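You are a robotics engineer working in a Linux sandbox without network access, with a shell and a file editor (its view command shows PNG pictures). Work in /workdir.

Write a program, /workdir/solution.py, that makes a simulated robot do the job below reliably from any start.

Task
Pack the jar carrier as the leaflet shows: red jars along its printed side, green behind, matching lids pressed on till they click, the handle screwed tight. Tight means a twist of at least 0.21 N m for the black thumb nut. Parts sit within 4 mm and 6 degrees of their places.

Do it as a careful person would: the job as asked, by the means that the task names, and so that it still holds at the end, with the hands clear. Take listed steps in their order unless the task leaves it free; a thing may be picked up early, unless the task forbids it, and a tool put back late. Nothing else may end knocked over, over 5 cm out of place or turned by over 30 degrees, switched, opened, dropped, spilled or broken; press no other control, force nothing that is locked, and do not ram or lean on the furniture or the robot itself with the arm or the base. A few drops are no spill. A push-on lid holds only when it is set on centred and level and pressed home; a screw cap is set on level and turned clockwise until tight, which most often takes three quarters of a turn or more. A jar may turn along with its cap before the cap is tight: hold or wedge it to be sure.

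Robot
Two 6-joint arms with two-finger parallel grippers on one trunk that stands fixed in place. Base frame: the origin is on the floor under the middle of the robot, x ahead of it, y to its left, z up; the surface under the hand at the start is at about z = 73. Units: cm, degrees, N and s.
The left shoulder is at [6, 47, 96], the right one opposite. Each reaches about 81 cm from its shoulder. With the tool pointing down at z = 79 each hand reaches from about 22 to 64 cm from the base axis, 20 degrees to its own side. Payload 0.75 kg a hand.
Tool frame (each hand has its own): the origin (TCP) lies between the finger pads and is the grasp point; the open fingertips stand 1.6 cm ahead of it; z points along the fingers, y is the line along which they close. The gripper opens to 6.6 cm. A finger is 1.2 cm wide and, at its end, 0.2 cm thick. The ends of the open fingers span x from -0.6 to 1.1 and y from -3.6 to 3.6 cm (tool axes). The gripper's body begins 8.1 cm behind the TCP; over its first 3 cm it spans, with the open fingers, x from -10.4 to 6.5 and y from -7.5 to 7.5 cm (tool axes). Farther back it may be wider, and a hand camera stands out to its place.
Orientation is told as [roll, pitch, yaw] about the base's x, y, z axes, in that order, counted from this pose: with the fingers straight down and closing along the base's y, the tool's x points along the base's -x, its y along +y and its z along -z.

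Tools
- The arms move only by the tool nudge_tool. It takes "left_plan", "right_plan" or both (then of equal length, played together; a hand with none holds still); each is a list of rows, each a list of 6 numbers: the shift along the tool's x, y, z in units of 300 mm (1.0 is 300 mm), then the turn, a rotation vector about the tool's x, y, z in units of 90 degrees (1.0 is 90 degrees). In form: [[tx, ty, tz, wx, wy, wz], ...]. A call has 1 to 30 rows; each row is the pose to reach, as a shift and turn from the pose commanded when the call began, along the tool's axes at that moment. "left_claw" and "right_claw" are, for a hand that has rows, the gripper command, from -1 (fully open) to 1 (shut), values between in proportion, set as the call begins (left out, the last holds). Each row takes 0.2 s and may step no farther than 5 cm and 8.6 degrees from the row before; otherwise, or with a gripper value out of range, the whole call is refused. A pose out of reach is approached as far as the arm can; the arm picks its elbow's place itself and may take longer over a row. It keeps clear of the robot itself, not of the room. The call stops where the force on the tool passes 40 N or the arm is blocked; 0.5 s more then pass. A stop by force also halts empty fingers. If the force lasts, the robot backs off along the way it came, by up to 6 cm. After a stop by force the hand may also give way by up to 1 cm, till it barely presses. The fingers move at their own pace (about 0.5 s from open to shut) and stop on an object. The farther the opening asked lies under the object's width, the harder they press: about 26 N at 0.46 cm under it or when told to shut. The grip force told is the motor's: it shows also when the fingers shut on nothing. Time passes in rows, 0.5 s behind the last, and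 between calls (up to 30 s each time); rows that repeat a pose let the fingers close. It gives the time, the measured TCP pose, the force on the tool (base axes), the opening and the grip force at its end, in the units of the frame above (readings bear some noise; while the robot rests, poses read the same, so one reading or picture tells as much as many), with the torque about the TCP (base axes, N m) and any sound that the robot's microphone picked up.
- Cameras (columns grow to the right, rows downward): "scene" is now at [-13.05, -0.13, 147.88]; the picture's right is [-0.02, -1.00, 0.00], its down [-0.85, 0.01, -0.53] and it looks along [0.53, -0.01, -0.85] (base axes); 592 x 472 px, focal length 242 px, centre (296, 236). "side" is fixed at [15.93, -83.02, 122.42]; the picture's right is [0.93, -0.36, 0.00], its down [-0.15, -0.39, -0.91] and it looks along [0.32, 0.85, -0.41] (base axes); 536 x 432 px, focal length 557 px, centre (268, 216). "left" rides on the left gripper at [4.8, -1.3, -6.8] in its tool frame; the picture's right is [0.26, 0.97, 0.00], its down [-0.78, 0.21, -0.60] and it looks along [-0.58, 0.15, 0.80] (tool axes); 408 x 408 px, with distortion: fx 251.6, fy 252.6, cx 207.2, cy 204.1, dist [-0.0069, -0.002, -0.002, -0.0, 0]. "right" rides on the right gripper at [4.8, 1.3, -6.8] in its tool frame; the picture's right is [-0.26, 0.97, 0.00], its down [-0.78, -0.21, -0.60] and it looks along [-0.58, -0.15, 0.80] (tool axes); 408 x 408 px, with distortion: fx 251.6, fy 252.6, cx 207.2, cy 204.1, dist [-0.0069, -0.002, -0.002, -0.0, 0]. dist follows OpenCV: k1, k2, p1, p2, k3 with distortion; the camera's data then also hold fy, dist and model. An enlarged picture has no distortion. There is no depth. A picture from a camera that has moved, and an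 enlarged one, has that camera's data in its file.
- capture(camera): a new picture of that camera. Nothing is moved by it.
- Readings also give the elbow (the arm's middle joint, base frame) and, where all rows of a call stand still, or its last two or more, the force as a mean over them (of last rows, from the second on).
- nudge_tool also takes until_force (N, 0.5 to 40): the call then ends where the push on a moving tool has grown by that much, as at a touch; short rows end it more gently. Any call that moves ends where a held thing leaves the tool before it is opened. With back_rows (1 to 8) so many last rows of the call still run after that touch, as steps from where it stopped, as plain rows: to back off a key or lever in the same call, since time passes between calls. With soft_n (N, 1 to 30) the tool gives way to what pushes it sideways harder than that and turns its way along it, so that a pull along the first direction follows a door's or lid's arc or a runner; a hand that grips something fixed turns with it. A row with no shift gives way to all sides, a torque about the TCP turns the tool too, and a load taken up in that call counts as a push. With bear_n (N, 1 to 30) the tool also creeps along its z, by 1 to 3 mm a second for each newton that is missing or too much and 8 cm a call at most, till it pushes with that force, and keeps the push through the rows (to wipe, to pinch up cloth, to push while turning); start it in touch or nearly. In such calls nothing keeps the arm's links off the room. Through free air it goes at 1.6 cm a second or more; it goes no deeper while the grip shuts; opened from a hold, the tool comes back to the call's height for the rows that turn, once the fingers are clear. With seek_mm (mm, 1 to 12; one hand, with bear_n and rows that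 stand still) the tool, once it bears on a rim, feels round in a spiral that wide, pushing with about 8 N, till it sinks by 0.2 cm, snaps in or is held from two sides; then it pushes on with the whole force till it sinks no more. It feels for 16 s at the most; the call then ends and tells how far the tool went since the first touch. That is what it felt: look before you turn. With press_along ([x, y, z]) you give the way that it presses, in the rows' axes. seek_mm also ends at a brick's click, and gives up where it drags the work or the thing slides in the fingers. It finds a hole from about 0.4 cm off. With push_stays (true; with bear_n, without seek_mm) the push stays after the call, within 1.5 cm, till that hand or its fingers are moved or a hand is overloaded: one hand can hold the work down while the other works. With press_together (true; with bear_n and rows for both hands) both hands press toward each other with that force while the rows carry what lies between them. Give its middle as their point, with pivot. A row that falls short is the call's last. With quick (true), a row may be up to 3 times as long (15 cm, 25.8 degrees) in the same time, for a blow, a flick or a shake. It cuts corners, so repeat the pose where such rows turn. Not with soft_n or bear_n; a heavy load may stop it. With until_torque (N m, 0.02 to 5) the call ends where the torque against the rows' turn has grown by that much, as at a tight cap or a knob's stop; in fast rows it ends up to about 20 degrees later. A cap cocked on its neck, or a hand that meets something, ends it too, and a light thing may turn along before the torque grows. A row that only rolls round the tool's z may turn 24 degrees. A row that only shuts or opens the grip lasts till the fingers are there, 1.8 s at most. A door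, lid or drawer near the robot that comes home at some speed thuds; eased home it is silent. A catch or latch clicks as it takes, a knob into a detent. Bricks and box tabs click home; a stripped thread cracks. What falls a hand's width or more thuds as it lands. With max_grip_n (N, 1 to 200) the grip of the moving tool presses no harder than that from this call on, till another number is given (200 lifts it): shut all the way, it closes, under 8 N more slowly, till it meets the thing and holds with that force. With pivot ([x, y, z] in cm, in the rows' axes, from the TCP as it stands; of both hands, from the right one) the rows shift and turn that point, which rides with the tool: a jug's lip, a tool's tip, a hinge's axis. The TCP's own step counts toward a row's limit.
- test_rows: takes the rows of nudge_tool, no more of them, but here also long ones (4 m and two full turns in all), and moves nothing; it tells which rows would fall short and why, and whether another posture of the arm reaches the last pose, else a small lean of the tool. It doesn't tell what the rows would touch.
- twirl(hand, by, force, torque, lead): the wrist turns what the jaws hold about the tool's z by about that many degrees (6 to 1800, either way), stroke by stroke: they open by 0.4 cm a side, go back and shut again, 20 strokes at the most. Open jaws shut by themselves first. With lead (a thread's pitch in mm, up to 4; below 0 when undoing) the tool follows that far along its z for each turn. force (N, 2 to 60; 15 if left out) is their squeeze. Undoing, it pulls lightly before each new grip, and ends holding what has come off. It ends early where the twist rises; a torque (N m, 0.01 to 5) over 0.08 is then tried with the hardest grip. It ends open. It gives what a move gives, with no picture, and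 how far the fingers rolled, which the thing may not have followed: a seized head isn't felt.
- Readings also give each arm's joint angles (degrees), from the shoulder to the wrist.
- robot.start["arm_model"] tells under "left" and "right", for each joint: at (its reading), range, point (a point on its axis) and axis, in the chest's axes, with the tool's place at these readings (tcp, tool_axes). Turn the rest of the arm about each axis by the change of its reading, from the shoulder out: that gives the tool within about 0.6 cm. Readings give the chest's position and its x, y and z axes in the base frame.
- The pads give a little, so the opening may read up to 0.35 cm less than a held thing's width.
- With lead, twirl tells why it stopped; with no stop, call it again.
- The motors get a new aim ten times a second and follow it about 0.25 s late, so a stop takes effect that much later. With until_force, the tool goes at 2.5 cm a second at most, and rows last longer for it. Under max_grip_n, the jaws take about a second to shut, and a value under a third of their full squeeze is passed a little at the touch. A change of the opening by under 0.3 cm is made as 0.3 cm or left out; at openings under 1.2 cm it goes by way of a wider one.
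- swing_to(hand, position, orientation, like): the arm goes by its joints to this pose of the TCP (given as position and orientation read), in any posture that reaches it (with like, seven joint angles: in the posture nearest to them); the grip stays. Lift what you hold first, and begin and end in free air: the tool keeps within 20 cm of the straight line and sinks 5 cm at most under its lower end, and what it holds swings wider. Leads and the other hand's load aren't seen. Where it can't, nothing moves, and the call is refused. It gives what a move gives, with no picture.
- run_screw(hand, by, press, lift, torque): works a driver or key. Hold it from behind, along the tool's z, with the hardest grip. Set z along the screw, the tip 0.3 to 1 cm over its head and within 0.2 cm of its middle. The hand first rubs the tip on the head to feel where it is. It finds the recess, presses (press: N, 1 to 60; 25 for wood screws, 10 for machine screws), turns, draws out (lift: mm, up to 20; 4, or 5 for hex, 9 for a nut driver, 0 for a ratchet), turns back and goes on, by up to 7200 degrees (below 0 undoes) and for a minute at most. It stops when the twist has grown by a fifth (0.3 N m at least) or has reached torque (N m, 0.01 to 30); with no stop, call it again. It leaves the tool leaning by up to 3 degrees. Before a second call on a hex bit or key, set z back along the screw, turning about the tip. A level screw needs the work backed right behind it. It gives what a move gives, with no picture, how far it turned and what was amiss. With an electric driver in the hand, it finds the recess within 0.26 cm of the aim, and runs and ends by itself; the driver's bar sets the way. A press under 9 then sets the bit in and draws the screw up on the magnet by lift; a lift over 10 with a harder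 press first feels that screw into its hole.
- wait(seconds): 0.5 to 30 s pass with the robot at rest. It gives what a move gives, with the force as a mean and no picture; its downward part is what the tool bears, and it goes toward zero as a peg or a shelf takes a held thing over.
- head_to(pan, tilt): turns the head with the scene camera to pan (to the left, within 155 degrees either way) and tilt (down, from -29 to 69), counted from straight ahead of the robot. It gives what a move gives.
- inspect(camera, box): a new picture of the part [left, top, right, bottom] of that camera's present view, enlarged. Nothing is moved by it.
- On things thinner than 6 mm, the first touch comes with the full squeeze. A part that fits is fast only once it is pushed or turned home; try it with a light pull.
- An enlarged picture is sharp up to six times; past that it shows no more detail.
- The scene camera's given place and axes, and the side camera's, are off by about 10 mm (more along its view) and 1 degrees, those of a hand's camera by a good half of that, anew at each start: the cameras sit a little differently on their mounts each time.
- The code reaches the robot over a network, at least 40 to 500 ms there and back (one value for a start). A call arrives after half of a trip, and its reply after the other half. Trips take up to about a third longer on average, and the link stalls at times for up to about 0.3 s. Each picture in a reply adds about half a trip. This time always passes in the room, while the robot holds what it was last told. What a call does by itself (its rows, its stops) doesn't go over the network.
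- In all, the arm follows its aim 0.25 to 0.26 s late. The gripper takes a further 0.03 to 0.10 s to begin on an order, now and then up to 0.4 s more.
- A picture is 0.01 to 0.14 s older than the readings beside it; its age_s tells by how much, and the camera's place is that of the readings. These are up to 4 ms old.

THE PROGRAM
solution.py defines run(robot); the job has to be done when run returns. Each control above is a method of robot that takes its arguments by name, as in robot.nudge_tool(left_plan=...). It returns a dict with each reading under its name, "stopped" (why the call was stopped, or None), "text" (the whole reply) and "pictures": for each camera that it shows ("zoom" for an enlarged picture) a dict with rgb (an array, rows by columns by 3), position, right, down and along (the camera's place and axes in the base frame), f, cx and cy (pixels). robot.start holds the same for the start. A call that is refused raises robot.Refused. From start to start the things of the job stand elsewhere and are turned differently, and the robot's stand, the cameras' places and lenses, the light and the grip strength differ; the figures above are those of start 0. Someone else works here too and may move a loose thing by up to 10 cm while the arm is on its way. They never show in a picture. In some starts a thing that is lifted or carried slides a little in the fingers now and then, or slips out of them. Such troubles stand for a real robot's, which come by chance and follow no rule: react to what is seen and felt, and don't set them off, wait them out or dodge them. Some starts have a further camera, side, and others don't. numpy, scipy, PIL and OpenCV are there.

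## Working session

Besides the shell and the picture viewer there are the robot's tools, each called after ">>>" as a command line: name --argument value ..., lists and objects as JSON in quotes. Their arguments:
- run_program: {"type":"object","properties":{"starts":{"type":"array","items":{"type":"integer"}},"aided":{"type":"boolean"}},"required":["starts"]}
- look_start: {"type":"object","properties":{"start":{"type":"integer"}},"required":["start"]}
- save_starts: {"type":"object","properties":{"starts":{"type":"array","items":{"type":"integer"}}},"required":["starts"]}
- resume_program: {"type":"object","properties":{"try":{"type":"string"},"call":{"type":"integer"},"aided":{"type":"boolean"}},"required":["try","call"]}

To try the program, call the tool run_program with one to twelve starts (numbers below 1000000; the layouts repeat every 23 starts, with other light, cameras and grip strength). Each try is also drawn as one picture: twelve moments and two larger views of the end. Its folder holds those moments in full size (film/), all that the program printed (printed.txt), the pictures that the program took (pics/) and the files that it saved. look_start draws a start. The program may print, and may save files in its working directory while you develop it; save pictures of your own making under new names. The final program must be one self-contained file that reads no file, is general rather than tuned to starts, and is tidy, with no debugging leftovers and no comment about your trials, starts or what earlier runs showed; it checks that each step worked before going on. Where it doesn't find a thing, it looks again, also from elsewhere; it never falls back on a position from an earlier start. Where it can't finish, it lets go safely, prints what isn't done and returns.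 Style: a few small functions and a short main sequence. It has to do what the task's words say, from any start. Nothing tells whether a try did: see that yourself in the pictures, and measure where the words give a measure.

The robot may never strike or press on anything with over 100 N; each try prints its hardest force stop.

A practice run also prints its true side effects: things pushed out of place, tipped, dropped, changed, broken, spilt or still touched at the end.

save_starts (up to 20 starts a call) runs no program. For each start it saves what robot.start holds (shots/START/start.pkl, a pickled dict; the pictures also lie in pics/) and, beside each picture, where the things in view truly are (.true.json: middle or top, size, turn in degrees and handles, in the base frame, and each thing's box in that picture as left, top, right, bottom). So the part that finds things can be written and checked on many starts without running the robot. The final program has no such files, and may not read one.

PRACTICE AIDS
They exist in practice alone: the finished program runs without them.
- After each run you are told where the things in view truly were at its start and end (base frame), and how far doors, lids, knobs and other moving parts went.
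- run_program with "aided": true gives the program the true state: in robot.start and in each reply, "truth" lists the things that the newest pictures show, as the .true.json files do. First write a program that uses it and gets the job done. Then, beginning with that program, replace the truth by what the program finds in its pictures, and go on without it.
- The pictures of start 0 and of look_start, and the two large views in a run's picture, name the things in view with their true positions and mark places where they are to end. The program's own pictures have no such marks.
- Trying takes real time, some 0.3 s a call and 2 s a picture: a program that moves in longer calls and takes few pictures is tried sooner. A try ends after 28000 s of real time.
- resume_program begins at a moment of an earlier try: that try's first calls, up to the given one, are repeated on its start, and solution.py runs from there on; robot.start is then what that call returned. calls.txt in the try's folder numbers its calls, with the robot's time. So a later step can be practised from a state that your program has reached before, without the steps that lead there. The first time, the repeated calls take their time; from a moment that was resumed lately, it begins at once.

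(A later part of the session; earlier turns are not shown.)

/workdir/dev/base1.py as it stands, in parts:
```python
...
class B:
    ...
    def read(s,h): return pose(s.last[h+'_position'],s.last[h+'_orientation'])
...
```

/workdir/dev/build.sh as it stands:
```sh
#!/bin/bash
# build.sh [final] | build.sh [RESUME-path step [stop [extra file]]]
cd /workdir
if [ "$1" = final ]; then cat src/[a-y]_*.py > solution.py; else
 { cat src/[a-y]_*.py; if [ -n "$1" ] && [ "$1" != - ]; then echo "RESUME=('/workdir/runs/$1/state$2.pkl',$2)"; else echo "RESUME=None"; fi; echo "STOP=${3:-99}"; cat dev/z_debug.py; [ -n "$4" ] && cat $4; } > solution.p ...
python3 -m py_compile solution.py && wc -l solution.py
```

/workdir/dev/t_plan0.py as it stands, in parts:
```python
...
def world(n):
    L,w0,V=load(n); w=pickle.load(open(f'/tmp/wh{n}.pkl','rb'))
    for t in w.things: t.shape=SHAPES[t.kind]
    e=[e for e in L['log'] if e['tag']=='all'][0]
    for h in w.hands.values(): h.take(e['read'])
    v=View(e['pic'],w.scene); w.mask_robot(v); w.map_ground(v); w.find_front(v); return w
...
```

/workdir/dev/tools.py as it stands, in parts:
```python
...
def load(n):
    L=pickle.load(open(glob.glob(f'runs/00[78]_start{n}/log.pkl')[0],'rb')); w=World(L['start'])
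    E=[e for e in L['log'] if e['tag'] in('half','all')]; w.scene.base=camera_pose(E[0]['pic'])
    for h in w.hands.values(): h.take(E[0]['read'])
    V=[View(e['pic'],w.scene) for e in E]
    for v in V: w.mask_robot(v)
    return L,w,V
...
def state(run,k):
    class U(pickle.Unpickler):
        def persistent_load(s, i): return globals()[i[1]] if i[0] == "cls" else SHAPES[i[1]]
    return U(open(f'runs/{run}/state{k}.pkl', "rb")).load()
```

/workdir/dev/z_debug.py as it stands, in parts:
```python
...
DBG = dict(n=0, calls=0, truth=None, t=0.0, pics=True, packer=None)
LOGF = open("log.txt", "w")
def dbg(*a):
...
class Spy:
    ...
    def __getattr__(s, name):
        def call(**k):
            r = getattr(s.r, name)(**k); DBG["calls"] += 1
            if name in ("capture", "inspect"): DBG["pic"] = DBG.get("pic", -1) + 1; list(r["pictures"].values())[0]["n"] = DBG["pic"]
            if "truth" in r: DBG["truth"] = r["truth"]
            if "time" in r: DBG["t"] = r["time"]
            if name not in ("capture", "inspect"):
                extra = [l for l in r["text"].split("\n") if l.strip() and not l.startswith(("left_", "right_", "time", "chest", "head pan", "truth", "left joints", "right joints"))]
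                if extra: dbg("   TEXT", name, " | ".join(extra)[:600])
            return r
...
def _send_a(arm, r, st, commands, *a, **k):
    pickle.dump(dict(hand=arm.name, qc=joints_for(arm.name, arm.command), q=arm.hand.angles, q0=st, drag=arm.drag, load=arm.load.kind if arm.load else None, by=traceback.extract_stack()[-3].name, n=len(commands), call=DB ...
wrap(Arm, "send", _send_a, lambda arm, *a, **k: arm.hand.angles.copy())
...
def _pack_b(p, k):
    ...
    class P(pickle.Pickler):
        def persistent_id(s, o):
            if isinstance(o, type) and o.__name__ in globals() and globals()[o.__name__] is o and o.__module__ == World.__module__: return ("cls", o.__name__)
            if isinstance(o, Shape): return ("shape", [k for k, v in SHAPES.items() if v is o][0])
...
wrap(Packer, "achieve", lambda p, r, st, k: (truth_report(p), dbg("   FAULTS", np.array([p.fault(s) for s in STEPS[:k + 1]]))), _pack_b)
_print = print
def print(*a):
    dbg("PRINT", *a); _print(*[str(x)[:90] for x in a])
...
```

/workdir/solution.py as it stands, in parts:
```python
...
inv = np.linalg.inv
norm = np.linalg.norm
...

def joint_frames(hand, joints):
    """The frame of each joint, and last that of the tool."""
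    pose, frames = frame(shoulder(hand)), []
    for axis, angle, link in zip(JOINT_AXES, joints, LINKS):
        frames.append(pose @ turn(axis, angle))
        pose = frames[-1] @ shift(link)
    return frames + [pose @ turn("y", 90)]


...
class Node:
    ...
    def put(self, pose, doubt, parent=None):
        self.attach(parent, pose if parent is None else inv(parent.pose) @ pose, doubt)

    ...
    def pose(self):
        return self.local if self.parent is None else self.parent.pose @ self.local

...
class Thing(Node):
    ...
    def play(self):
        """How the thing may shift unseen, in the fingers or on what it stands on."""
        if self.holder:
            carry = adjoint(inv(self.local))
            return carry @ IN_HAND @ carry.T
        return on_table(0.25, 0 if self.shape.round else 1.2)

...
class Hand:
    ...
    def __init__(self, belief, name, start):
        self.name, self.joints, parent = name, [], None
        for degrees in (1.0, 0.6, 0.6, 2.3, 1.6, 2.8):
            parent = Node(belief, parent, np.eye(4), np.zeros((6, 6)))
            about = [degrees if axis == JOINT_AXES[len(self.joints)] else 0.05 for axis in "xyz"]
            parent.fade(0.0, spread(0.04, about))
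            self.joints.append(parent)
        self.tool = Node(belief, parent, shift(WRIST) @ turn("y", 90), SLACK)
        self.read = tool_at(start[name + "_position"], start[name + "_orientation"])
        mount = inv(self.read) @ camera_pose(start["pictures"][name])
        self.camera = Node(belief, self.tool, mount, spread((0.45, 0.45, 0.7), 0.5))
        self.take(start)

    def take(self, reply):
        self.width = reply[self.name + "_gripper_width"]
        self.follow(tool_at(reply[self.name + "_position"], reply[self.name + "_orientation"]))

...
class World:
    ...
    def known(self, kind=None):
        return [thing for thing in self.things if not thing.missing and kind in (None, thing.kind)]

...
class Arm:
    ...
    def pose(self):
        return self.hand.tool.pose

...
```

>>> run_program --starts '[10,9,1,0,2,7]' --aided true

```text
start 10: the program crashed; ended at 8 s after 7 calls; force stops 0; side effects: none; picture: runs/013_start10/film.png
truly, at the start (base frame, cm): jar carrier middle [54.3, -1.5, 80.5], turned -91.0 degrees; long divider middle [45.0, -28.3, 75.4], turned -91.0 degrees; short divider middle [38.0, -28.1, 75.4], turned -91.0 degrees; short divider middle [41.5, -28.2, 75.4], turned -91.0 degrees; smooth paste jar middle [40.0, 3.4, 76.4], turned -57.0 degrees; smooth paste jar middle [50.4, 16.6, 76.4], turned 114.0 degrees; smooth paste jar middle [60.5, 14.6, 76.4], turned -95.0 degrees; crunchy paste jar middle [39.9, 23.9, 76.4], turned -95.0 degrees; crunchy paste jar middle [50.4, 25.7, 76.4], turned -91.0 degrees; crunchy paste jar middle [63.1, 25.2, 76.4], turned 177.0 degrees; carrier handle middle [53.0, 31.5, 73.8], turned 0.0 degrees; red jar lid middle [55.5, -17.5, 73.7], turned -91.0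 degrees; red jar lid middle [51.9, -27.2, 73.7], turned -92.0 degrees; red jar lid middle [51.9, -35.7, 73.7], turned -100.0 degrees; green jar lid middle [62.5, -18.3, 73.7], turned -90.0 degrees; green jar lid middle [60.6, -26.9, 73.7], turned -88.0 degrees
truly, at the end (base frame, cm): jar carrier middle [54.3, -1.5, 80.5], turned -91.0 degrees; long divider middle [45.0, -28.3, 75.4], turned -91.0 degrees; short divider middle [38.0, -28.1, 75.4], turned -91.0 degrees; short divider middle [41.5, -28.2, 75.4], turned -91.0 degrees; smooth paste jar middle [40.0, 3.4, 76.4], turned -57.0 degrees; smooth paste jar middle [50.4, 16.6, 76.4], turned 114.0 degrees; smooth paste jar middle [60.5, 14.6, 76.4], turned -95.0 degrees; crunchy paste jar middle [39.9, 23.9, 76.4], turned -95.0 degrees; crunchy paste jar middle [50.4, 25.7, 76.4], turned -91.0 degrees; crunchy paste jar middle [63.1, 25.2, 76.4], turned 177.0 degrees; carrier handle middle [53.0, 31.5, 73.8], turned 0.0 degrees; red jar lid middle [55.5, -17.5, 73.7], turned -91.0 degrees; red jar lid middle [51.9, -27.2, 73.7], turned -92.0 degrees; red jar lid middle [51.9, -35.7, 73.7], turned -100.0 degrees; green jar lid middle [62.5, -18.3, 73.7], turned -90.0 degrees; green jar lid middle [60.6, -26.9, 73.7], turned -88.0 degrees
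Traceback (most recent call last):
  File "solution.py", line 1921, in run
    globals()["STEPS_"] = STEPS; _run(Spy(robot))
                                 ~~~~^^^^^^^^^^^^
  File "solution.py", line 1816, in run
    packer.first_look()
    ~~~~~~~~~~~~~~~~~^^
  File "solution.py", line 1437, in first_look
    self.world.survey(halves, whole)
    ~~~~~~~~~~~~~~~~~^^^^^^^^^^^^^^^
  File "solution.py", line 1855, in new
    r = old(self, *a, **k)
  File "solution.py", line 929, in survey
    self.track(halves, self.known())
    ~~~~~~~~~~^^^^^^^^^^^^^^^^^^^^^^
  File "solution.py", line 1856, in new
    if after: after(self, r, st, *a, **k)
              ~~~~~^^^^^^^^^^^^^^^^^^^^^^
  File "solution.py", line 1865, in _track_a
    dbg(f"  look#{DBG['n']} {cam} mean {np.mean(list(r.values()) or [0]):.2f} n{len(r)}", s, "LOW" if low else "", *low)
    ~~~^^^^^^^^^^^^^^^^^^^^^^^^^^^^^^^^^^^^^^^^^^^^^^^^^^^^^^^^^^^^^^^^^^^^^^^^^^^^^^^^^^^^^^^^^^^^^^^^^^^^^^^^^^^^^^^^^
  File "solution.py", line 1828, in dbg
    print(f"{DBG['calls']:4d} {DBG['t']:6.1f}", *a, file=LOGF, flush=True)
    ~~~~~^^^^^^^^^^^^^^^^^^^^^^^^^^^^^^^^^^^^^^^^^^^^^^^^^^^^^^^^^^^^^^^^^
TypeError: print() got an unexpected keyword argument 'file'

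During handling of the above exception, another exception occurred:

Traceback (most recent call last):
  File "solution.py", line 1923, in run
    dbg(' / '.join(l.strip() for l in traceback.format_exc().split(chr(10)) if 'in new' not in l and 'r = old' not in l and '~~' not in l and '^^' not in l)[-700:]); print(traceback.format_exc().strip().split(chr(10))[-1][-200:])
    ~~~^^^^^^^^^^^^^^^^^^^^^^^^^^^^^^^^^^^^^^^^^^^^^^^^^^^^^^^^^^^^^^^^^^^^^^^^^^^^^^^^^^^^^^^^^^^^^^^^^^^^^^^^^^^^^^^^^^^^^^^^^^^^^^^^^^^^^^^^^^^^^^^^^^^^^^^^^^^^^
  File "solution.py", line 1828, in dbg
    print(f"{DBG['calls']:4d} {DBG['t']:6.1f}", *a, file=LOGF, flush=True)
    ~~~~~^^^^^^^^^^^^^^^^^^^^^^^^^^^^^^^^^^^^^^^^^^^^^^^^^^^^^^^^^^^^^^^^^
TypeError: print() got an unexpected keyword argument 'file'

start 9: the program crashed; ended at 8 s after 7 calls; force stops 0; side effects: none; picture: runs/013_start9/film.png
truly, at the start (base frame, cm): jar carrier middle [52.0, 5.2, 80.5], turned -90.0 degrees; long divider middle [42.6, -22.9, 75.4], turned -98.0 degrees; short divider middle [35.6, -21.9, 75.4], turned -98.0 degrees; short divider middle [39.1, -22.4, 75.4], turned -98.0 degrees; smooth paste jar middle [38.3, 22.0, 76.4], turned -118.0 degrees; smooth paste jar middle [53.6, 21.5, 76.4], turned -80.0 degrees; smooth paste jar middle [60.8, 20.8, 76.4], turned -92.0 degrees; crunchy paste jar middle [43.9, 30.7, 76.4], turned -104.0 degrees; crunchy paste jar middle [52.8, 30.9, 76.4], turned -97.0 degrees; crunchy paste jar middle [63.1, 29.1, 76.4], turned -94.0 degrees; carrier handle middle [53.0, 36.5, 73.8], turned 0.0 degrees; red jar lid middle [50.5, -12.6, 73.7], turned -76.0 degrees; red jar lid middle [55.6, -21.1, 73.7], turned -90.0 degrees; red jar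 lid middle [51.6, -31.6, 73.7], turned -69.0 degrees; green jar lid middle [61.7, -12.7, 73.7], turned -110.0 degrees; green jar lid middle [62.5, -21.4, 73.7], turned -91.0 degrees
truly, at the end (base frame, cm): jar carrier middle [52.0, 5.2, 80.5], turned -90.0 degrees; long divider middle [42.6, -22.9, 75.4], turned -98.0 degrees; short divider middle [35.6, -21.9, 75.4], turned -98.0 degrees; short divider middle [39.1, -22.4, 75.4], turned -98.0 degrees; smooth paste jar middle [38.3, 22.0, 76.4], turned -118.0 degrees; smooth paste jar middle [53.6, 21.5, 76.4], turned -80.0 degrees; smooth paste jar middle [60.8, 20.8, 76.4], turned -92.0 degrees; crunchy paste jar middle [43.9, 30.7, 76.4], turned -104.0 degrees; crunchy paste jar middle [52.8, 30.9, 76.4], turned -97.0 degrees; crunchy paste jar middle [63.1, 29.1, 76.4], turned -94.0 degrees; carrier handle middle [53.0, 36.5, 73.8], turned 0.0 degrees; red jar lid middle [50.5, -12.6, 73.7], turned -76.0 degrees; red jar lid middle [55.6, -21.1, 73.7], turned -90.0 degrees; red jar lid middle [51.6, -31.6, 73.7], turned -69.0 degrees; green jar lid middle [61.7, -12.7, 73.7], turned -110.0 degrees; green jar lid middle [62.5, -21.4, 73.7], turned -91.0 degrees
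Traceback (most recent call last):
  File "solution.py", line 1921, in run
    globals()["STEPS_"] = STEPS; _run(Spy(robot))
                                 ~~~~^^^^^^^^^^^^
  File "solution.py", line 1816, in run
    packer.first_look()
    ~~~~~~~~~~~~~~~~~^^
  File "solution.py", line 1437, in first_look
    self.world.survey(halves, whole)
    ~~~~~~~~~~~~~~~~~^^^^^^^^^^^^^^^
  File "solution.py", line 1855, in new
    r = old(self, *a, **k)
  File "solution.py", line 929, in survey
    self.track(halves, self.known())
    ~~~~~~~~~~^^^^^^^^^^^^^^^^^^^^^^
  File "solution.py", line 1856, in new
    if after: after(self, r, st, *a, **k)
              ~~~~~^^^^^^^^^^^^^^^^^^^^^^
  File "solution.py", line 1865, in _track_a
    dbg(f"  look#{DBG['n']} {cam} mean {np.mean(list(r.values()) or [0]):.2f} n{len(r)}", s, "LOW" if low else "", *low)
    ~~~^^^^^^^^^^^^^^^^^^^^^^^^^^^^^^^^^^^^^^^^^^^^^^^^^^^^^^^^^^^^^^^^^^^^^^^^^^^^^^^^^^^^^^^^^^^^^^^^^^^^^^^^^^^^^^^^^
  File "solution.py", line 1828, in dbg
    print(f"{DBG['calls']:4d} {DBG['t']:6.1f}", *a, file=LOGF, flush=True)
    ~~~~~^^^^^^^^^^^^^^^^^^^^^^^^^^^^^^^^^^^^^^^^^^^^^^^^^^^^^^^^^^^^^^^^^
TypeError: print() got an unexpected keyword argument 'file'

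During handling of the above exception, another exception occurred:

Traceback (most recent call last):
  File "solution.py", line 1923, in run
    dbg(' / '.join(l.strip() for l in traceback.format_exc().split(chr(10)) if 'in new' not in l and 'r = old' not in l and '~~' not in l and '^^' not in l)[-700:]); print(traceback.format_exc().strip().split(chr(10))[-1][-200:])
    ~~~^^^^^^^^^^^^^^^^^^^^^^^^^^^^^^^^^^^^^^^^^^^^^^^^^^^^^^^^^^^^^^^^^^^^^^^^^^^^^^^^^^^^^^^^^^^^^^^^^^^^^^^^^^^^^^^^^^^^^^^^^^^^^^^^^^^^^^^^^^^^^^^^^^^^^^^^^^^^^
  File "solution.py", line 1828, in dbg
    print(f"{DBG['calls']:4d} {DBG['t']:6.1f}", *a, file=LOGF, flush=True)
    ~~~~~^^^^^^^^^^^^^^^^^^^^^^^^^^^^^^^^^^^^^^^^^^^^^^^^^^^^^^^^^^^^^^^^^
TypeError: print() got an unexpected keyword argument 'file'

start 1: the program crashed; ended at 8 s after 7 calls; force stops 0; side effects: none; picture: runs/013_start1/film.png
truly, at the start (base frame, cm): jar carrier middle [57.3, 3.9, 80.5], turned -91.0 degrees; long divider middle [42.0, -23.2, 75.4], turned -86.0 degrees; short divider middle [35.0, -23.7, 75.4], turned -86.0 degrees; short divider middle [38.5, -23.4, 75.4], turned -86.0 degrees; smooth paste jar middle [41.4, 16.2, 76.4], turned -115.0 degrees; smooth paste jar middle [52.3, 20.3, 76.4], turned -95.0 degrees; smooth paste jar middle [63.6, 20.7, 76.4], turned -98.0 degrees; crunchy paste jar middle [41.7, 27.9, 76.4], turned -123.0 degrees; crunchy paste jar middle [51.0, 28.9, 76.4], turned -82.0 degrees; crunchy paste jar middle [69.2, 30.1, 76.4], turned -73.0 degrees; carrier handle middle [51.0, 34.9, 73.8], turned 2.0 degrees; red jar lid middle [52.2, -13.1, 73.7], turned -83.0 degrees; red jar lid middle [49.5, -20.3, 73.7], turned -87.0 degrees; red jar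 lid middle [53.8, -27.6, 73.7], turned -89.0 degrees; green jar lid middle [63.0, -13.2, 73.7], turned 24.0 degrees; green jar lid middle [65.8, -22.4, 73.7], turned -100.0 degrees
truly, at the end (base frame, cm): jar carrier middle [57.3, 3.9, 80.5], turned -91.0 degrees; long divider middle [42.0, -23.2, 75.4], turned -86.0 degrees; short divider middle [35.0, -23.7, 75.4], turned -86.0 degrees; short divider middle [38.5, -23.4, 75.4], turned -86.0 degrees; smooth paste jar middle [41.4, 16.2, 76.4], turned -115.0 degrees; smooth paste jar middle [52.3, 20.3, 76.4], turned -95.0 degrees; smooth paste jar middle [63.6, 20.7, 76.4], turned -98.0 degrees; crunchy paste jar middle [41.7, 27.9, 76.4], turned -123.0 degrees; crunchy paste jar middle [51.0, 28.9, 76.4], turned -82.0 degrees; crunchy paste jar middle [69.2, 30.1, 76.4], turned -73.0 degrees; carrier handle middle [51.0, 34.9, 73.8], turned 2.0 degrees; red jar lid middle [52.2, -13.1, 73.7], turned -83.0 degrees; red jar lid middle [49.5, -20.3, 73.7], turned -87.0 degrees; red jar lid middle [53.8, -27.6, 73.7], turned -89.0 degrees; green jar lid middle [63.0, -13.2, 73.7], turned 24.0 degrees; green jar lid middle [65.8, -22.4, 73.7], turned -100.0 degrees
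Traceback (most recent call last):
  File "solution.py", line 1921, in run
    globals()["STEPS_"] = STEPS; _run(Spy(robot))
                                 ~~~~^^^^^^^^^^^^
  File "solution.py", line 1816, in run
    packer.first_look()
    ~~~~~~~~~~~~~~~~~^^
  File "solution.py", line 1437, in first_look
    self.world.survey(halves, whole)
    ~~~~~~~~~~~~~~~~~^^^^^^^^^^^^^^^
  File "solution.py", line 1855, in new
    r = old(self, *a, **k)
  File "solution.py", line 929, in survey
    self.track(halves, self.known())
    ~~~~~~~~~~^^^^^^^^^^^^^^^^^^^^^^
  File "solution.py", line 1856, in new
    if after: after(self, r, st, *a, **k)
              ~~~~~^^^^^^^^^^^^^^^^^^^^^^
  File "solution.py", line 1865, in _track_a
    dbg(f"  look#{DBG['n']} {cam} mean {np.mean(list(r.values()) or [0]):.2f} n{len(r)}", s, "LOW" if low else "", *low)
    ~~~^^^^^^^^^^^^^^^^^^^^^^^^^^^^^^^^^^^^^^^^^^^^^^^^^^^^^^^^^^^^^^^^^^^^^^^^^^^^^^^^^^^^^^^^^^^^^^^^^^^^^^^^^^^^^^^^^
  File "solution.py", line 1828, in dbg
    print(f"{DBG['calls']:4d} {DBG['t']:6.1f}", *a, file=LOGF, flush=True)
    ~~~~~^^^^^^^^^^^^^^^^^^^^^^^^^^^^^^^^^^^^^^^^^^^^^^^^^^^^^^^^^^^^^^^^^
TypeError: print() got an unexpected keyword argument 'file'

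During handling of the above exception, another exception occurred:

Traceback (most recent call last):
  File "solution.py", line 1923, in run
    dbg(' / '.join(l.strip() for l in traceback.format_exc().split(chr(10)) if 'in new' not in l and 'r = old' not in l and '~~' not in l and '^^' not in l)[-700:]); print(traceback.format_exc().strip().split(chr(10))[-1][-200:])
    ~~~^^^^^^^^^^^^^^^^^^^^^^^^^^^^^^^^^^^^^^^^^^^^^^^^^^^^^^^^^^^^^^^^^^^^^^^^^^^^^^^^^^^^^^^^^^^^^^^^^^^^^^^^^^^^^^^^^^^^^^^^^^^^^^^^^^^^^^^^^^^^^^^^^^^^^^^^^^^^^
  File "solution.py", line 1828, in dbg
    print(f"{DBG['calls']:4d} {DBG['t']:6.1f}", *a, file=LOGF, flush=True)
    ~~~~~^^^^^^^^^^^^^^^^^^^^^^^^^^^^^^^^^^^^^^^^^^^^^^^^^^^^^^^^^^^^^^^^^
TypeError: print() got an unexpected keyword argument 'file'

start 0: the program crashed; ended at 7 s after 7 calls; force stops 0; side effects: none; picture: runs/013_start0/film.png
truly, at the start (base frame, cm): jar carrier middle [54.0, -1.0, 80.5], turned -90.0 degrees; long divider middle [46.9, -26.4, 75.4], turned -88.0 degrees; short divider middle [39.9, -26.6, 75.4], turned -88.0 degrees; short divider middle [43.4, -26.5, 75.4], turned -88.0 degrees; smooth paste jar middle [39.7, 14.7, 76.4], turned 81.0 degrees; smooth paste jar middle [49.1, 17.3, 76.4], turned -91.0 degrees; smooth paste jar middle [61.2, 15.3, 76.4], turned -95.0 degrees; crunchy paste jar middle [41.9, 25.0, 76.4], turned -94.0 degrees; crunchy paste jar middle [51.5, 25.4, 76.4], turned -117.0 degrees; crunchy paste jar middle [61.7, 23.0, 76.4], turned 5.0 degrees; carrier handle middle [55.6, 31.7, 73.8], turned -1.0 degrees; red jar lid middle [53.4, -17.6, 73.7], turned -77.0 degrees; red jar lid middle [40.8, -14.7, 73.7], turned -100.0 degrees; red jar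 lid middle [53.7, -35.2, 73.7], turned -87.0 degrees; green jar lid middle [61.6, -17.0, 73.7], turned -95.0 degrees; green jar lid middle [54.3, -27.2, 73.7], turned -90.0 degrees
truly, at the end (base frame, cm): jar carrier middle [54.0, -1.0, 80.5], turned -90.0 degrees; long divider middle [46.9, -26.4, 75.4], turned -88.0 degrees; short divider middle [39.9, -26.6, 75.4], turned -88.0 degrees; short divider middle [43.4, -26.5, 75.4], turned -88.0 degrees; smooth paste jar middle [39.7, 14.7, 76.4], turned 81.0 degrees; smooth paste jar middle [49.1, 17.3, 76.4], turned -91.0 degrees; smooth paste jar middle [61.2, 15.3, 76.4], turned -95.0 degrees; crunchy paste jar middle [41.9, 25.0, 76.4], turned -94.0 degrees; crunchy paste jar middle [51.5, 25.4, 76.4], turned -117.0 degrees; crunchy paste jar middle [61.7, 23.0, 76.4], turned 5.0 degrees; carrier handle middle [55.6, 31.7, 73.8], turned -1.0 degrees; red jar lid middle [53.4, -17.6, 73.7], turned -77.0 degrees; red jar lid middle [40.8, -14.7, 73.7], turned -100.0 degrees; red jar lid middle [53.7, -35.2, 73.7], turned -87.0 degrees; green jar lid middle [61.6, -17.0, 73.7], turned -95.0 degrees; green jar lid middle [54.3, -27.2, 73.7], turned -90.0 degrees
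Traceback (most recent call last):
  File "solution.py", line 1921, in run
    globals()["STEPS_"] = STEPS; _run(Spy(robot))
                                 ~~~~^^^^^^^^^^^^
  File "solution.py", line 1816, in run
    packer.first_look()
    ~~~~~~~~~~~~~~~~~^^
  File "solution.py", line 1437, in first_look
    self.world.survey(halves, whole)
    ~~~~~~~~~~~~~~~~~^^^^^^^^^^^^^^^
  File "solution.py", line 1855, in new
    r = old(self, *a, **k)
  File "solution.py", line 929, in survey
    self.track(halves, self.known())
    ~~~~~~~~~~^^^^^^^^^^^^^^^^^^^^^^
  File "solution.py", line 1856, in new
    if after: after(self, r, st, *a, **k)
              ~~~~~^^^^^^^^^^^^^^^^^^^^^^
  File "solution.py", line 1865, in _track_a
    dbg(f"  look#{DBG['n']} {cam} mean {np.mean(list(r.values()) or [0]):.2f} n{len(r)}", s, "LOW" if low else "", *low)
    ~~~^^^^^^^^^^^^^^^^^^^^^^^^^^^^^^^^^^^^^^^^^^^^^^^^^^^^^^^^^^^^^^^^^^^^^^^^^^^^^^^^^^^^^^^^^^^^^^^^^^^^^^^^^^^^^^^^^
  File "solution.py", line 1828, in dbg
    print(f"{DBG['calls']:4d} {DBG['t']:6.1f}", *a, file=LOGF, flush=True)
    ~~~~~^^^^^^^^^^^^^^^^^^^^^^^^^^^^^^^^^^^^^^^^^^^^^^^^^^^^^^^^^^^^^^^^^
TypeError: print() got an unexpected keyword argument 'file'

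During handling of the above exception, another exception occurred:

Traceback (most recent call last):
  File "solution.py", line 1923, in run
    dbg(' / '.join(l.strip() for l in traceback.format_exc().split(chr(10)) if 'in new' not in l and 'r = old' not in l and '~~' not in l and '^^' not in l)[-700:]); print(traceback.format_exc().strip().split(chr(10))[-1][-200:])
    ~~~^^^^^^^^^^^^^^^^^^^^^^^^^^^^^^^^^^^^^^^^^^^^^^^^^^^^^^^^^^^^^^^^^^^^^^^^^^^^^^^^^^^^^^^^^^^^^^^^^^^^^^^^^^^^^^^^^^^^^^^^^^^^^^^^^^^^^^^^^^^^^^^^^^^^^^^^^^^^^
  File "solution.py", line 1828, in dbg
    print(f"{DBG['calls']:4d} {DBG['t']:6.1f}", *a, file=LOGF, flush=True)
    ~~~~~^^^^^^^^^^^^^^^^^^^^^^^^^^^^^^^^^^^^^^^^^^^^^^^^^^^^^^^^^^^^^^^^^
TypeError: print() got an unexpected keyword argument 'file'

start 2: the program crashed; ended at 7 s after 7 calls; force stops 0; side effects: none; picture: runs/013_start2/film.png
truly, at the start (base frame, cm): jar carrier middle [55.3, -0.1, 80.5], turned -96.0 degrees; long divider middle [43.5, -28.8, 75.4], turned -92.0 degrees; short divider middle [36.5, -28.6, 75.4], turned -92.0 degrees; short divider middle [40.0, -28.7, 75.4], turned -92.0 degrees; smooth paste jar middle [36.3, 8.9, 76.4], turned -93.0 degrees; smooth paste jar middle [47.5, 17.3, 76.4], turned -96.0 degrees; smooth paste jar middle [63.5, 17.0, 76.4], turned -101.0 degrees; crunchy paste jar middle [37.5, 19.5, 76.4], turned -106.0 degrees; crunchy paste jar middle [52.8, 25.8, 76.4], turned -104.0 degrees; crunchy paste jar middle [60.6, 25.5, 76.4], turned -80.0 degrees; carrier handle middle [53.0, 31.5, 73.8], turned 0.0 degrees; red jar lid middle [48.8, -18.2, 73.7], turned -92.0 degrees; red jar lid middle [53.0, -26.2, 73.7], turned -98.0 degrees; red jar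 lid middle [53.8, -34.6, 73.7], turned -65.0 degrees; green jar lid middle [60.8, -17.9, 73.7], turned -132.0 degrees; green jar lid middle [63.0, -27.1, 73.7], turned -96.0 degrees
truly, at the end (base frame, cm): jar carrier middle [55.3, -0.1, 80.5], turned -96.0 degrees; long divider middle [43.5, -28.8, 75.4], turned -92.0 degrees; short divider middle [36.5, -28.6, 75.4], turned -92.0 degrees; short divider middle [40.0, -28.7, 75.4], turned -92.0 degrees; smooth paste jar middle [36.3, 8.9, 76.4], turned -93.0 degrees; smooth paste jar middle [47.5, 17.3, 76.4], turned -96.0 degrees; smooth paste jar middle [63.5, 17.0, 76.4], turned -101.0 degrees; crunchy paste jar middle [37.5, 19.5, 76.4], turned -106.0 degrees; crunchy paste jar middle [52.8, 25.8, 76.4], turned -104.0 degrees; crunchy paste jar middle [60.6, 25.5, 76.4], turned -80.0 degrees; carrier handle middle [53.0, 31.5, 73.8], turned 0.0 degrees; red jar lid middle [48.8, -18.2, 73.7], turned -92.0 degrees; red jar lid middle [53.0, -26.2, 73.7], turned -98.0 degrees; red jar lid middle [53.8, -34.6, 73.7], turned -65.0 degrees; green jar lid middle [60.8, -17.9, 73.7], turned -132.0 degrees; green jar lid middle [63.0, -27.1, 73.7], turned -96.0 degrees
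Traceback (most recent call last):
  File "solution.py", line 1921, in run
    globals()["STEPS_"] = STEPS; _run(Spy(robot))
                                 ~~~~^^^^^^^^^^^^
  File "solution.py", line 1816, in run
    packer.first_look()
    ~~~~~~~~~~~~~~~~~^^
  File "solution.py", line 1437, in first_look
    self.world.survey(halves, whole)
    ~~~~~~~~~~~~~~~~~^^^^^^^^^^^^^^^
  File "solution.py", line 1855, in new
    r = old(self, *a, **k)
  File "solution.py", line 929, in survey
    self.track(halves, self.known())
    ~~~~~~~~~~^^^^^^^^^^^^^^^^^^^^^^
  File "solution.py", line 1856, in new
    if after: after(self, r, st, *a, **k)
              ~~~~~^^^^^^^^^^^^^^^^^^^^^^
  File "solution.py", line 1865, in _track_a
    dbg(f"  look#{DBG['n']} {cam} mean {np.mean(list(r.values()) or [0]):.2f} n{len(r)}", s, "LOW" if low else "", *low)
    ~~~^^^^^^^^^^^^^^^^^^^^^^^^^^^^^^^^^^^^^^^^^^^^^^^^^^^^^^^^^^^^^^^^^^^^^^^^^^^^^^^^^^^^^^^^^^^^^^^^^^^^^^^^^^^^^^^^^
  File "solution.py", line 1828, in dbg
    print(f"{DBG['calls']:4d} {DBG['t']:6.1f}", *a, file=LOGF, flush=True)
    ~~~~~^^^^^^^^^^^^^^^^^^^^^^^^^^^^^^^^^^^^^^^^^^^^^^^^^^^^^^^^^^^^^^^^^
TypeError: print() got an unexpected keyword argument 'file'

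During handling of the above exception, another exception occurred:

Traceback (most recent call last):
  File "solution.py", line 1923, in run
    dbg(' / '.join(l.strip() for l in traceback.format_exc().split(chr(10)) if 'in new' not in l and 'r = old' not in l and '~~' not in l and '^^' not in l)[-700:]); print(traceback.format_exc().strip().split(chr(10))[-1][-200:])
    ~~~^^^^^^^^^^^^^^^^^^^^^^^^^^^^^^^^^^^^^^^^^^^^^^^^^^^^^^^^^^^^^^^^^^^^^^^^^^^^^^^^^^^^^^^^^^^^^^^^^^^^^^^^^^^^^^^^^^^^^^^^^^^^^^^^^^^^^^^^^^^^^^^^^^^^^^^^^^^^^
  File "solution.py", line 1828, in dbg
    print(f"{DBG['calls']:4d} {DBG['t']:6.1f}", *a, file=LOGF, flush=True)
    ~~~~~^^^^^^^^^^^^^^^^^^^^^^^^^^^^^^^^^^^^^^^^^^^^^^^^^^^^^^^^^^^^^^^^^
TypeError: print() got an unexpected keyword argument 'file'

start 7: the program crashed; ended at 8 s after 7 calls; force stops 0; side effects: none; picture: runs/013_start7/film.png
truly, at the start (base frame, cm): jar carrier middle [57.1, -2.3, 80.5], turned -88.0 degrees; long divider middle [45.4, -25.5, 75.4], turned -64.0 degrees; short divider middle [39.1, -28.7, 75.4], turned -64.0 degrees; short divider middle [42.2, -27.1, 75.4], turned -64.0 degrees; smooth paste jar middle [41.1, 16.0, 76.4], turned 0.0 degrees; smooth paste jar middle [51.7, 15.1, 76.4], turned -59.0 degrees; smooth paste jar middle [60.2, 14.6, 76.4], turned 16.0 degrees; crunchy paste jar middle [37.0, 23.1, 76.4], turned -78.0 degrees; crunchy paste jar middle [47.9, 25.6, 76.4], turned -75.0 degrees; crunchy paste jar middle [57.5, 25.3, 76.4], turned -118.0 degrees; carrier handle middle [53.0, 31.5, 73.8], turned 0.0 degrees; red jar lid middle [54.0, -18.3, 73.7], turned -90.0 degrees; red jar lid middle [54.0, -26.6, 73.7], turned -90.0 degrees; red jar lid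 middle [54.2, -36.6, 73.7], turned -88.0 degrees; green jar lid middle [62.5, -18.3, 73.7], turned -90.0 degrees; green jar lid middle [69.7, -28.7, 73.7], turned -98.0 degrees
truly, at the end (base frame, cm): jar carrier middle [57.1, -2.3, 80.5], turned -88.0 degrees; long divider middle [45.4, -25.5, 75.4], turned -64.0 degrees; short divider middle [39.1, -28.7, 75.4], turned -64.0 degrees; short divider middle [42.2, -27.1, 75.4], turned -64.0 degrees; smooth paste jar middle [41.1, 16.0, 76.4], turned 0.0 degrees; smooth paste jar middle [51.7, 15.1, 76.4], turned -59.0 degrees; smooth paste jar middle [60.2, 14.6, 76.4], turned 16.0 degrees; crunchy paste jar middle [37.0, 23.1, 76.4], turned -78.0 degrees; crunchy paste jar middle [47.9, 25.6, 76.4], turned -75.0 degrees; crunchy paste jar middle [57.5, 25.3, 76.4], turned -118.0 degrees; carrier handle middle [53.0, 31.5, 73.8], turned 0.0 degrees; red jar lid middle [54.0, -18.3, 73.7], turned -90.0 degrees; red jar lid middle [54.0, -26.6, 73.7], turned -90.0 degrees; red jar lid middle [54.2, -36.6, 73.7], turned -88.0 degrees; green jar lid middle [62.5, -18.3, 73.7], turned -90.0 degrees; green jar lid middle [69.7, -28.7, 73.7], turned -98.0 degrees
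Traceback (most recent call last):
  File "solution.py", line 1921, in run
    globals()["STEPS_"] = STEPS; _run(Spy(robot))
                                 ~~~~^^^^^^^^^^^^
  File "solution.py", line 1816, in run
    packer.first_look()
    ~~~~~~~~~~~~~~~~~^^
  File "solution.py", line 1437, in first_look
    self.world.survey(halves, whole)
    ~~~~~~~~~~~~~~~~~^^^^^^^^^^^^^^^
  File "solution.py", line 1855, in new
    r = old(self, *a, **k)
  File "solution.py", line 929, in survey
    self.track(halves, self.known())
    ~~~~~~~~~~^^^^^^^^^^^^^^^^^^^^^^
  File "solution.py", line 1856, in new
    if after: after(self, r, st, *a, **k)
              ~~~~~^^^^^^^^^^^^^^^^^^^^^^
  File "solution.py", line 1865, in _track_a
    dbg(f"  look#{DBG['n']} {cam} mean {np.mean(list(r.values()) or [0]):.2f} n{len(r)}", s, "LOW" if low else "", *low)
    ~~~^^^^^^^^^^^^^^^^^^^^^^^^^^^^^^^^^^^^^^^^^^^^^^^^^^^^^^^^^^^^^^^^^^^^^^^^^^^^^^^^^^^^^^^^^^^^^^^^^^^^^^^^^^^^^^^^^
  File "solution.py", line 1828, in dbg
    print(f"{DBG['calls']:4d} {DBG['t']:6.1f}", *a, file=LOGF, flush=True)
    ~~~~~^^^^^^^^^^^^^^^^^^^^^^^^^^^^^^^^^^^^^^^^^^^^^^^^^^^^^^^^^^^^^^^^^
TypeError: print() got an unexpected keyword argument 'file'

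During handling of the above exception, another exception occurred:

Traceback (most recent call last):
  File "solution.py", line 1923, in run
    dbg(' / '.join(l.strip() for l in traceback.format_exc().split(chr(10)) if 'in new' not in l and 'r = old' not in l and '~~' not in l and '^^' not in l)[-700:]); print(traceback.format_exc().strip().split(chr(10))[-1][-200:])
    ~~~^^^^^^^^^^^^^^^^^^^^^^^^^^^^^^^^^^^^^^^^^^^^^^^^^^^^^^^^^^^^^^^^^^^^^^^^^^^^^^^^^^^^^^^^^^^^^^^^^^^^^^^^^^^^^^^^^^^^^^^^^^^^^^^^^^^^^^^^^^^^^^^^^^^^^^^^^^^^^
  File "solution.py", line 1828, in dbg
    print(f"{DBG['calls']:4d} {DBG['t']:6.1f}", *a, file=LOGF, flush=True)
    ~~~~~^^^^^^^^^^^^^^^^^^^^^^^^^^^^^^^^^^^^^^^^^^^^^^^^^^^^^^^^^^^^^^^^^
TypeError: print() got an unexpected keyword argument 'file'
```

```bash
cd /workdir && python3 - <<'E'
def sub(path, old, new, count=1):
    s=open(path).read(); assert old in s, (path, old); open(path,'w').write(s.replace(old,new,count))
p='dev/z_debug.py'
sub(p,'''    print(f"{DBG['calls']:4d} {DBG['t']:6.1f}", *a, file=LOGF, flush=True)''','''    _print(f"{DBG['calls']:4d} {DBG['t']:6.1f}", *a, file=LOGF, flush=True)''')
sub(p,'''_print = print
def print''','''def print''')
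sub(p,'''LOGF = open(''','''_print = print
LOGF = open(''')
E
cat > dev/smoke.py <<'E'
# runs solution.py against an ideal mock robot with blind looks; catches plain Python errors
import sys,os,pickle,glob,runpy,numpy as np
from scipy.spatial.transform import Rotation
n=int(sys.argv[1]) if len(sys.argv)>1 else 9; faults=set(map(int,sys.argv[2:]))
L=pickle.load(open(glob.glob(f'/workdir/runs/00[78]_start{n}/log.pkl')[0],'rb'))
os.makedirs('/tmp/smoke',exist_ok=True); os.chdir('/tmp/smoke')
G={'__name__':'sol'}; exec(compile(open('/workdir/solution.py').read(),'solution.py','exec'),G)
E=L['log']; scene=[e for e in E if e['tag'] in('half','all')]; P=[None]
init=G['Packer'].__init__
def _init(s,r): init(s,r); P[0]=s
G['Packer'].__init__=_init
G['Packer'].look=lambda s,arm,things,scene=False:{t:1 for t in things}
def blind(s,dropped,step):
    for t in dropped: t.lost=False; t.put(s.homes[t][1],t.play(),s.homes[t][0])
G['Packer'].find_things=blind
class R:
    class Refused(Exception): pass
    def __init__(s): s.start=L['start']; s.state={k:v for k,v in scene[0]['read'].items()}; s.k=0; s.cmd={}; s.n=0; s.near={}
    def reply(s,**k):
        s.n+=1; return {**s.state,'stopped':None,'text':'heard: snap\nok','time':float(s.n),**k}
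    def head_to(s,**k): return s.reply()
    def wait(s,**k): return s.reply()
    def swing_to(s,hand,position,orientation): s.cmd[hand]=G['tool_at'](position,orientation); return s.reply()
    def capture(s,camera):
        e=scene[2] if camera=='scene' else [e for e in E if e['tag']=='park' and e['cam']==camera][0]; return {'pictures':{camera:dict(e['pic'])},'text':''}
    def inspect(s,camera,box): s.k+=1; return {'pictures':{'zoom':dict(scene[(s.k-1)%3]['pic'])},'text':''}
    def twirl(s,hand,**k): s.state[hand+'_gripper_width']=3.8; return s.reply(text='the twist reached 0.3 N m')
    def nudge_tool(s,**k):
        for h in('left','right'):
            if h+'_plan' not in k: continue
            rows=np.array(k[h+'_plan'])*np.repeat((30,np.pi/2),3); T=[np.eye(4)]+[G['twist'](r) for r in rows]
            for a,b in zip(T,T[1:]):
                d=G['untwist'](np.linalg.inv(a)@b); assert np.linalg.norm(d[:3])<=5 and np.degrees(np.linalg.norm(d[3:]))<=8.6
            s.cmd[h]=s.cmd[h]@T[-1]; q=G['joints_for'](h,s.cmd[h]); q=q+G['sagging'](q)*0.8; pose=G['joint_frames'](h,q)[-1]
            s.state[h+'_position']=pose[:3,3].tolist(); s.state[h+'_orientation']=Rotation.from_matrix((pose@G['DOWN'].T)[:3,:3]).as_euler('xyz',degrees=True).tolist()
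            if h+'_claw' in k:
                w=(1-k[h+'_claw'])*3.3
                if w<0.01:
                    t=min([t for t in P[0].world.known() if t.kind in G['WIDTHS']],key=lambda t:np.linalg.norm((t.pose-pose)[:3,3]+(0,0,t.shape.height))); w=G['WIDTHS'][t.kind]-0.12
                s.state[h+'_gripper_width']=w
            if s.n+1 in faults: s.state[h+'_gripper_width']=0.0; return s.reply(stopped='the held thing left the tool')
        return s.reply()
G['run'](R())
E
dev/build.sh - 0 15; time python3 dev/smoke.py 9 60 2>&1 | tail -12; tail -3 /tmp/smoke/log.txt | cut -c1-600
```

```text
1926 solution.py
Looking again: the  long divider is off its place
Looking again: the  long divider is off its place
sol.Trouble: the held thing left the tool
calls 66 sim 60.0 real 23
  66   60.0 py", line 1818, in run / packer.achieve(number) / File "solution.py", line 1808, in achieve / self.find_things(self.clear_hands(), step) / File "solution.py", line 1792, in clear_hands / self.park(arm) / File "solution.py", line 1486, in park / self.go(arm, tool_at(*PARKS[arm.name])) / File "solution.py", line 1482, in go / arm.move(*self.planner.route(arm.name, arm.pose, pose, width, arm.load, 2.5 if arm.load else 4.0), opening=opening) / File "solution.py", line 1369, in move / self.send(self.commands_for([pose for leg in legs for pose in leg + leg[-1:]]), opening) / File "soluti
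  66   60.0 PRINT sol.Trouble: the held thing left the tool
  66   60.0 PRINT calls 66 sim 60.0 real 23
real	0m24.013s
user	0m27.091s
sys	0m0.375s
```

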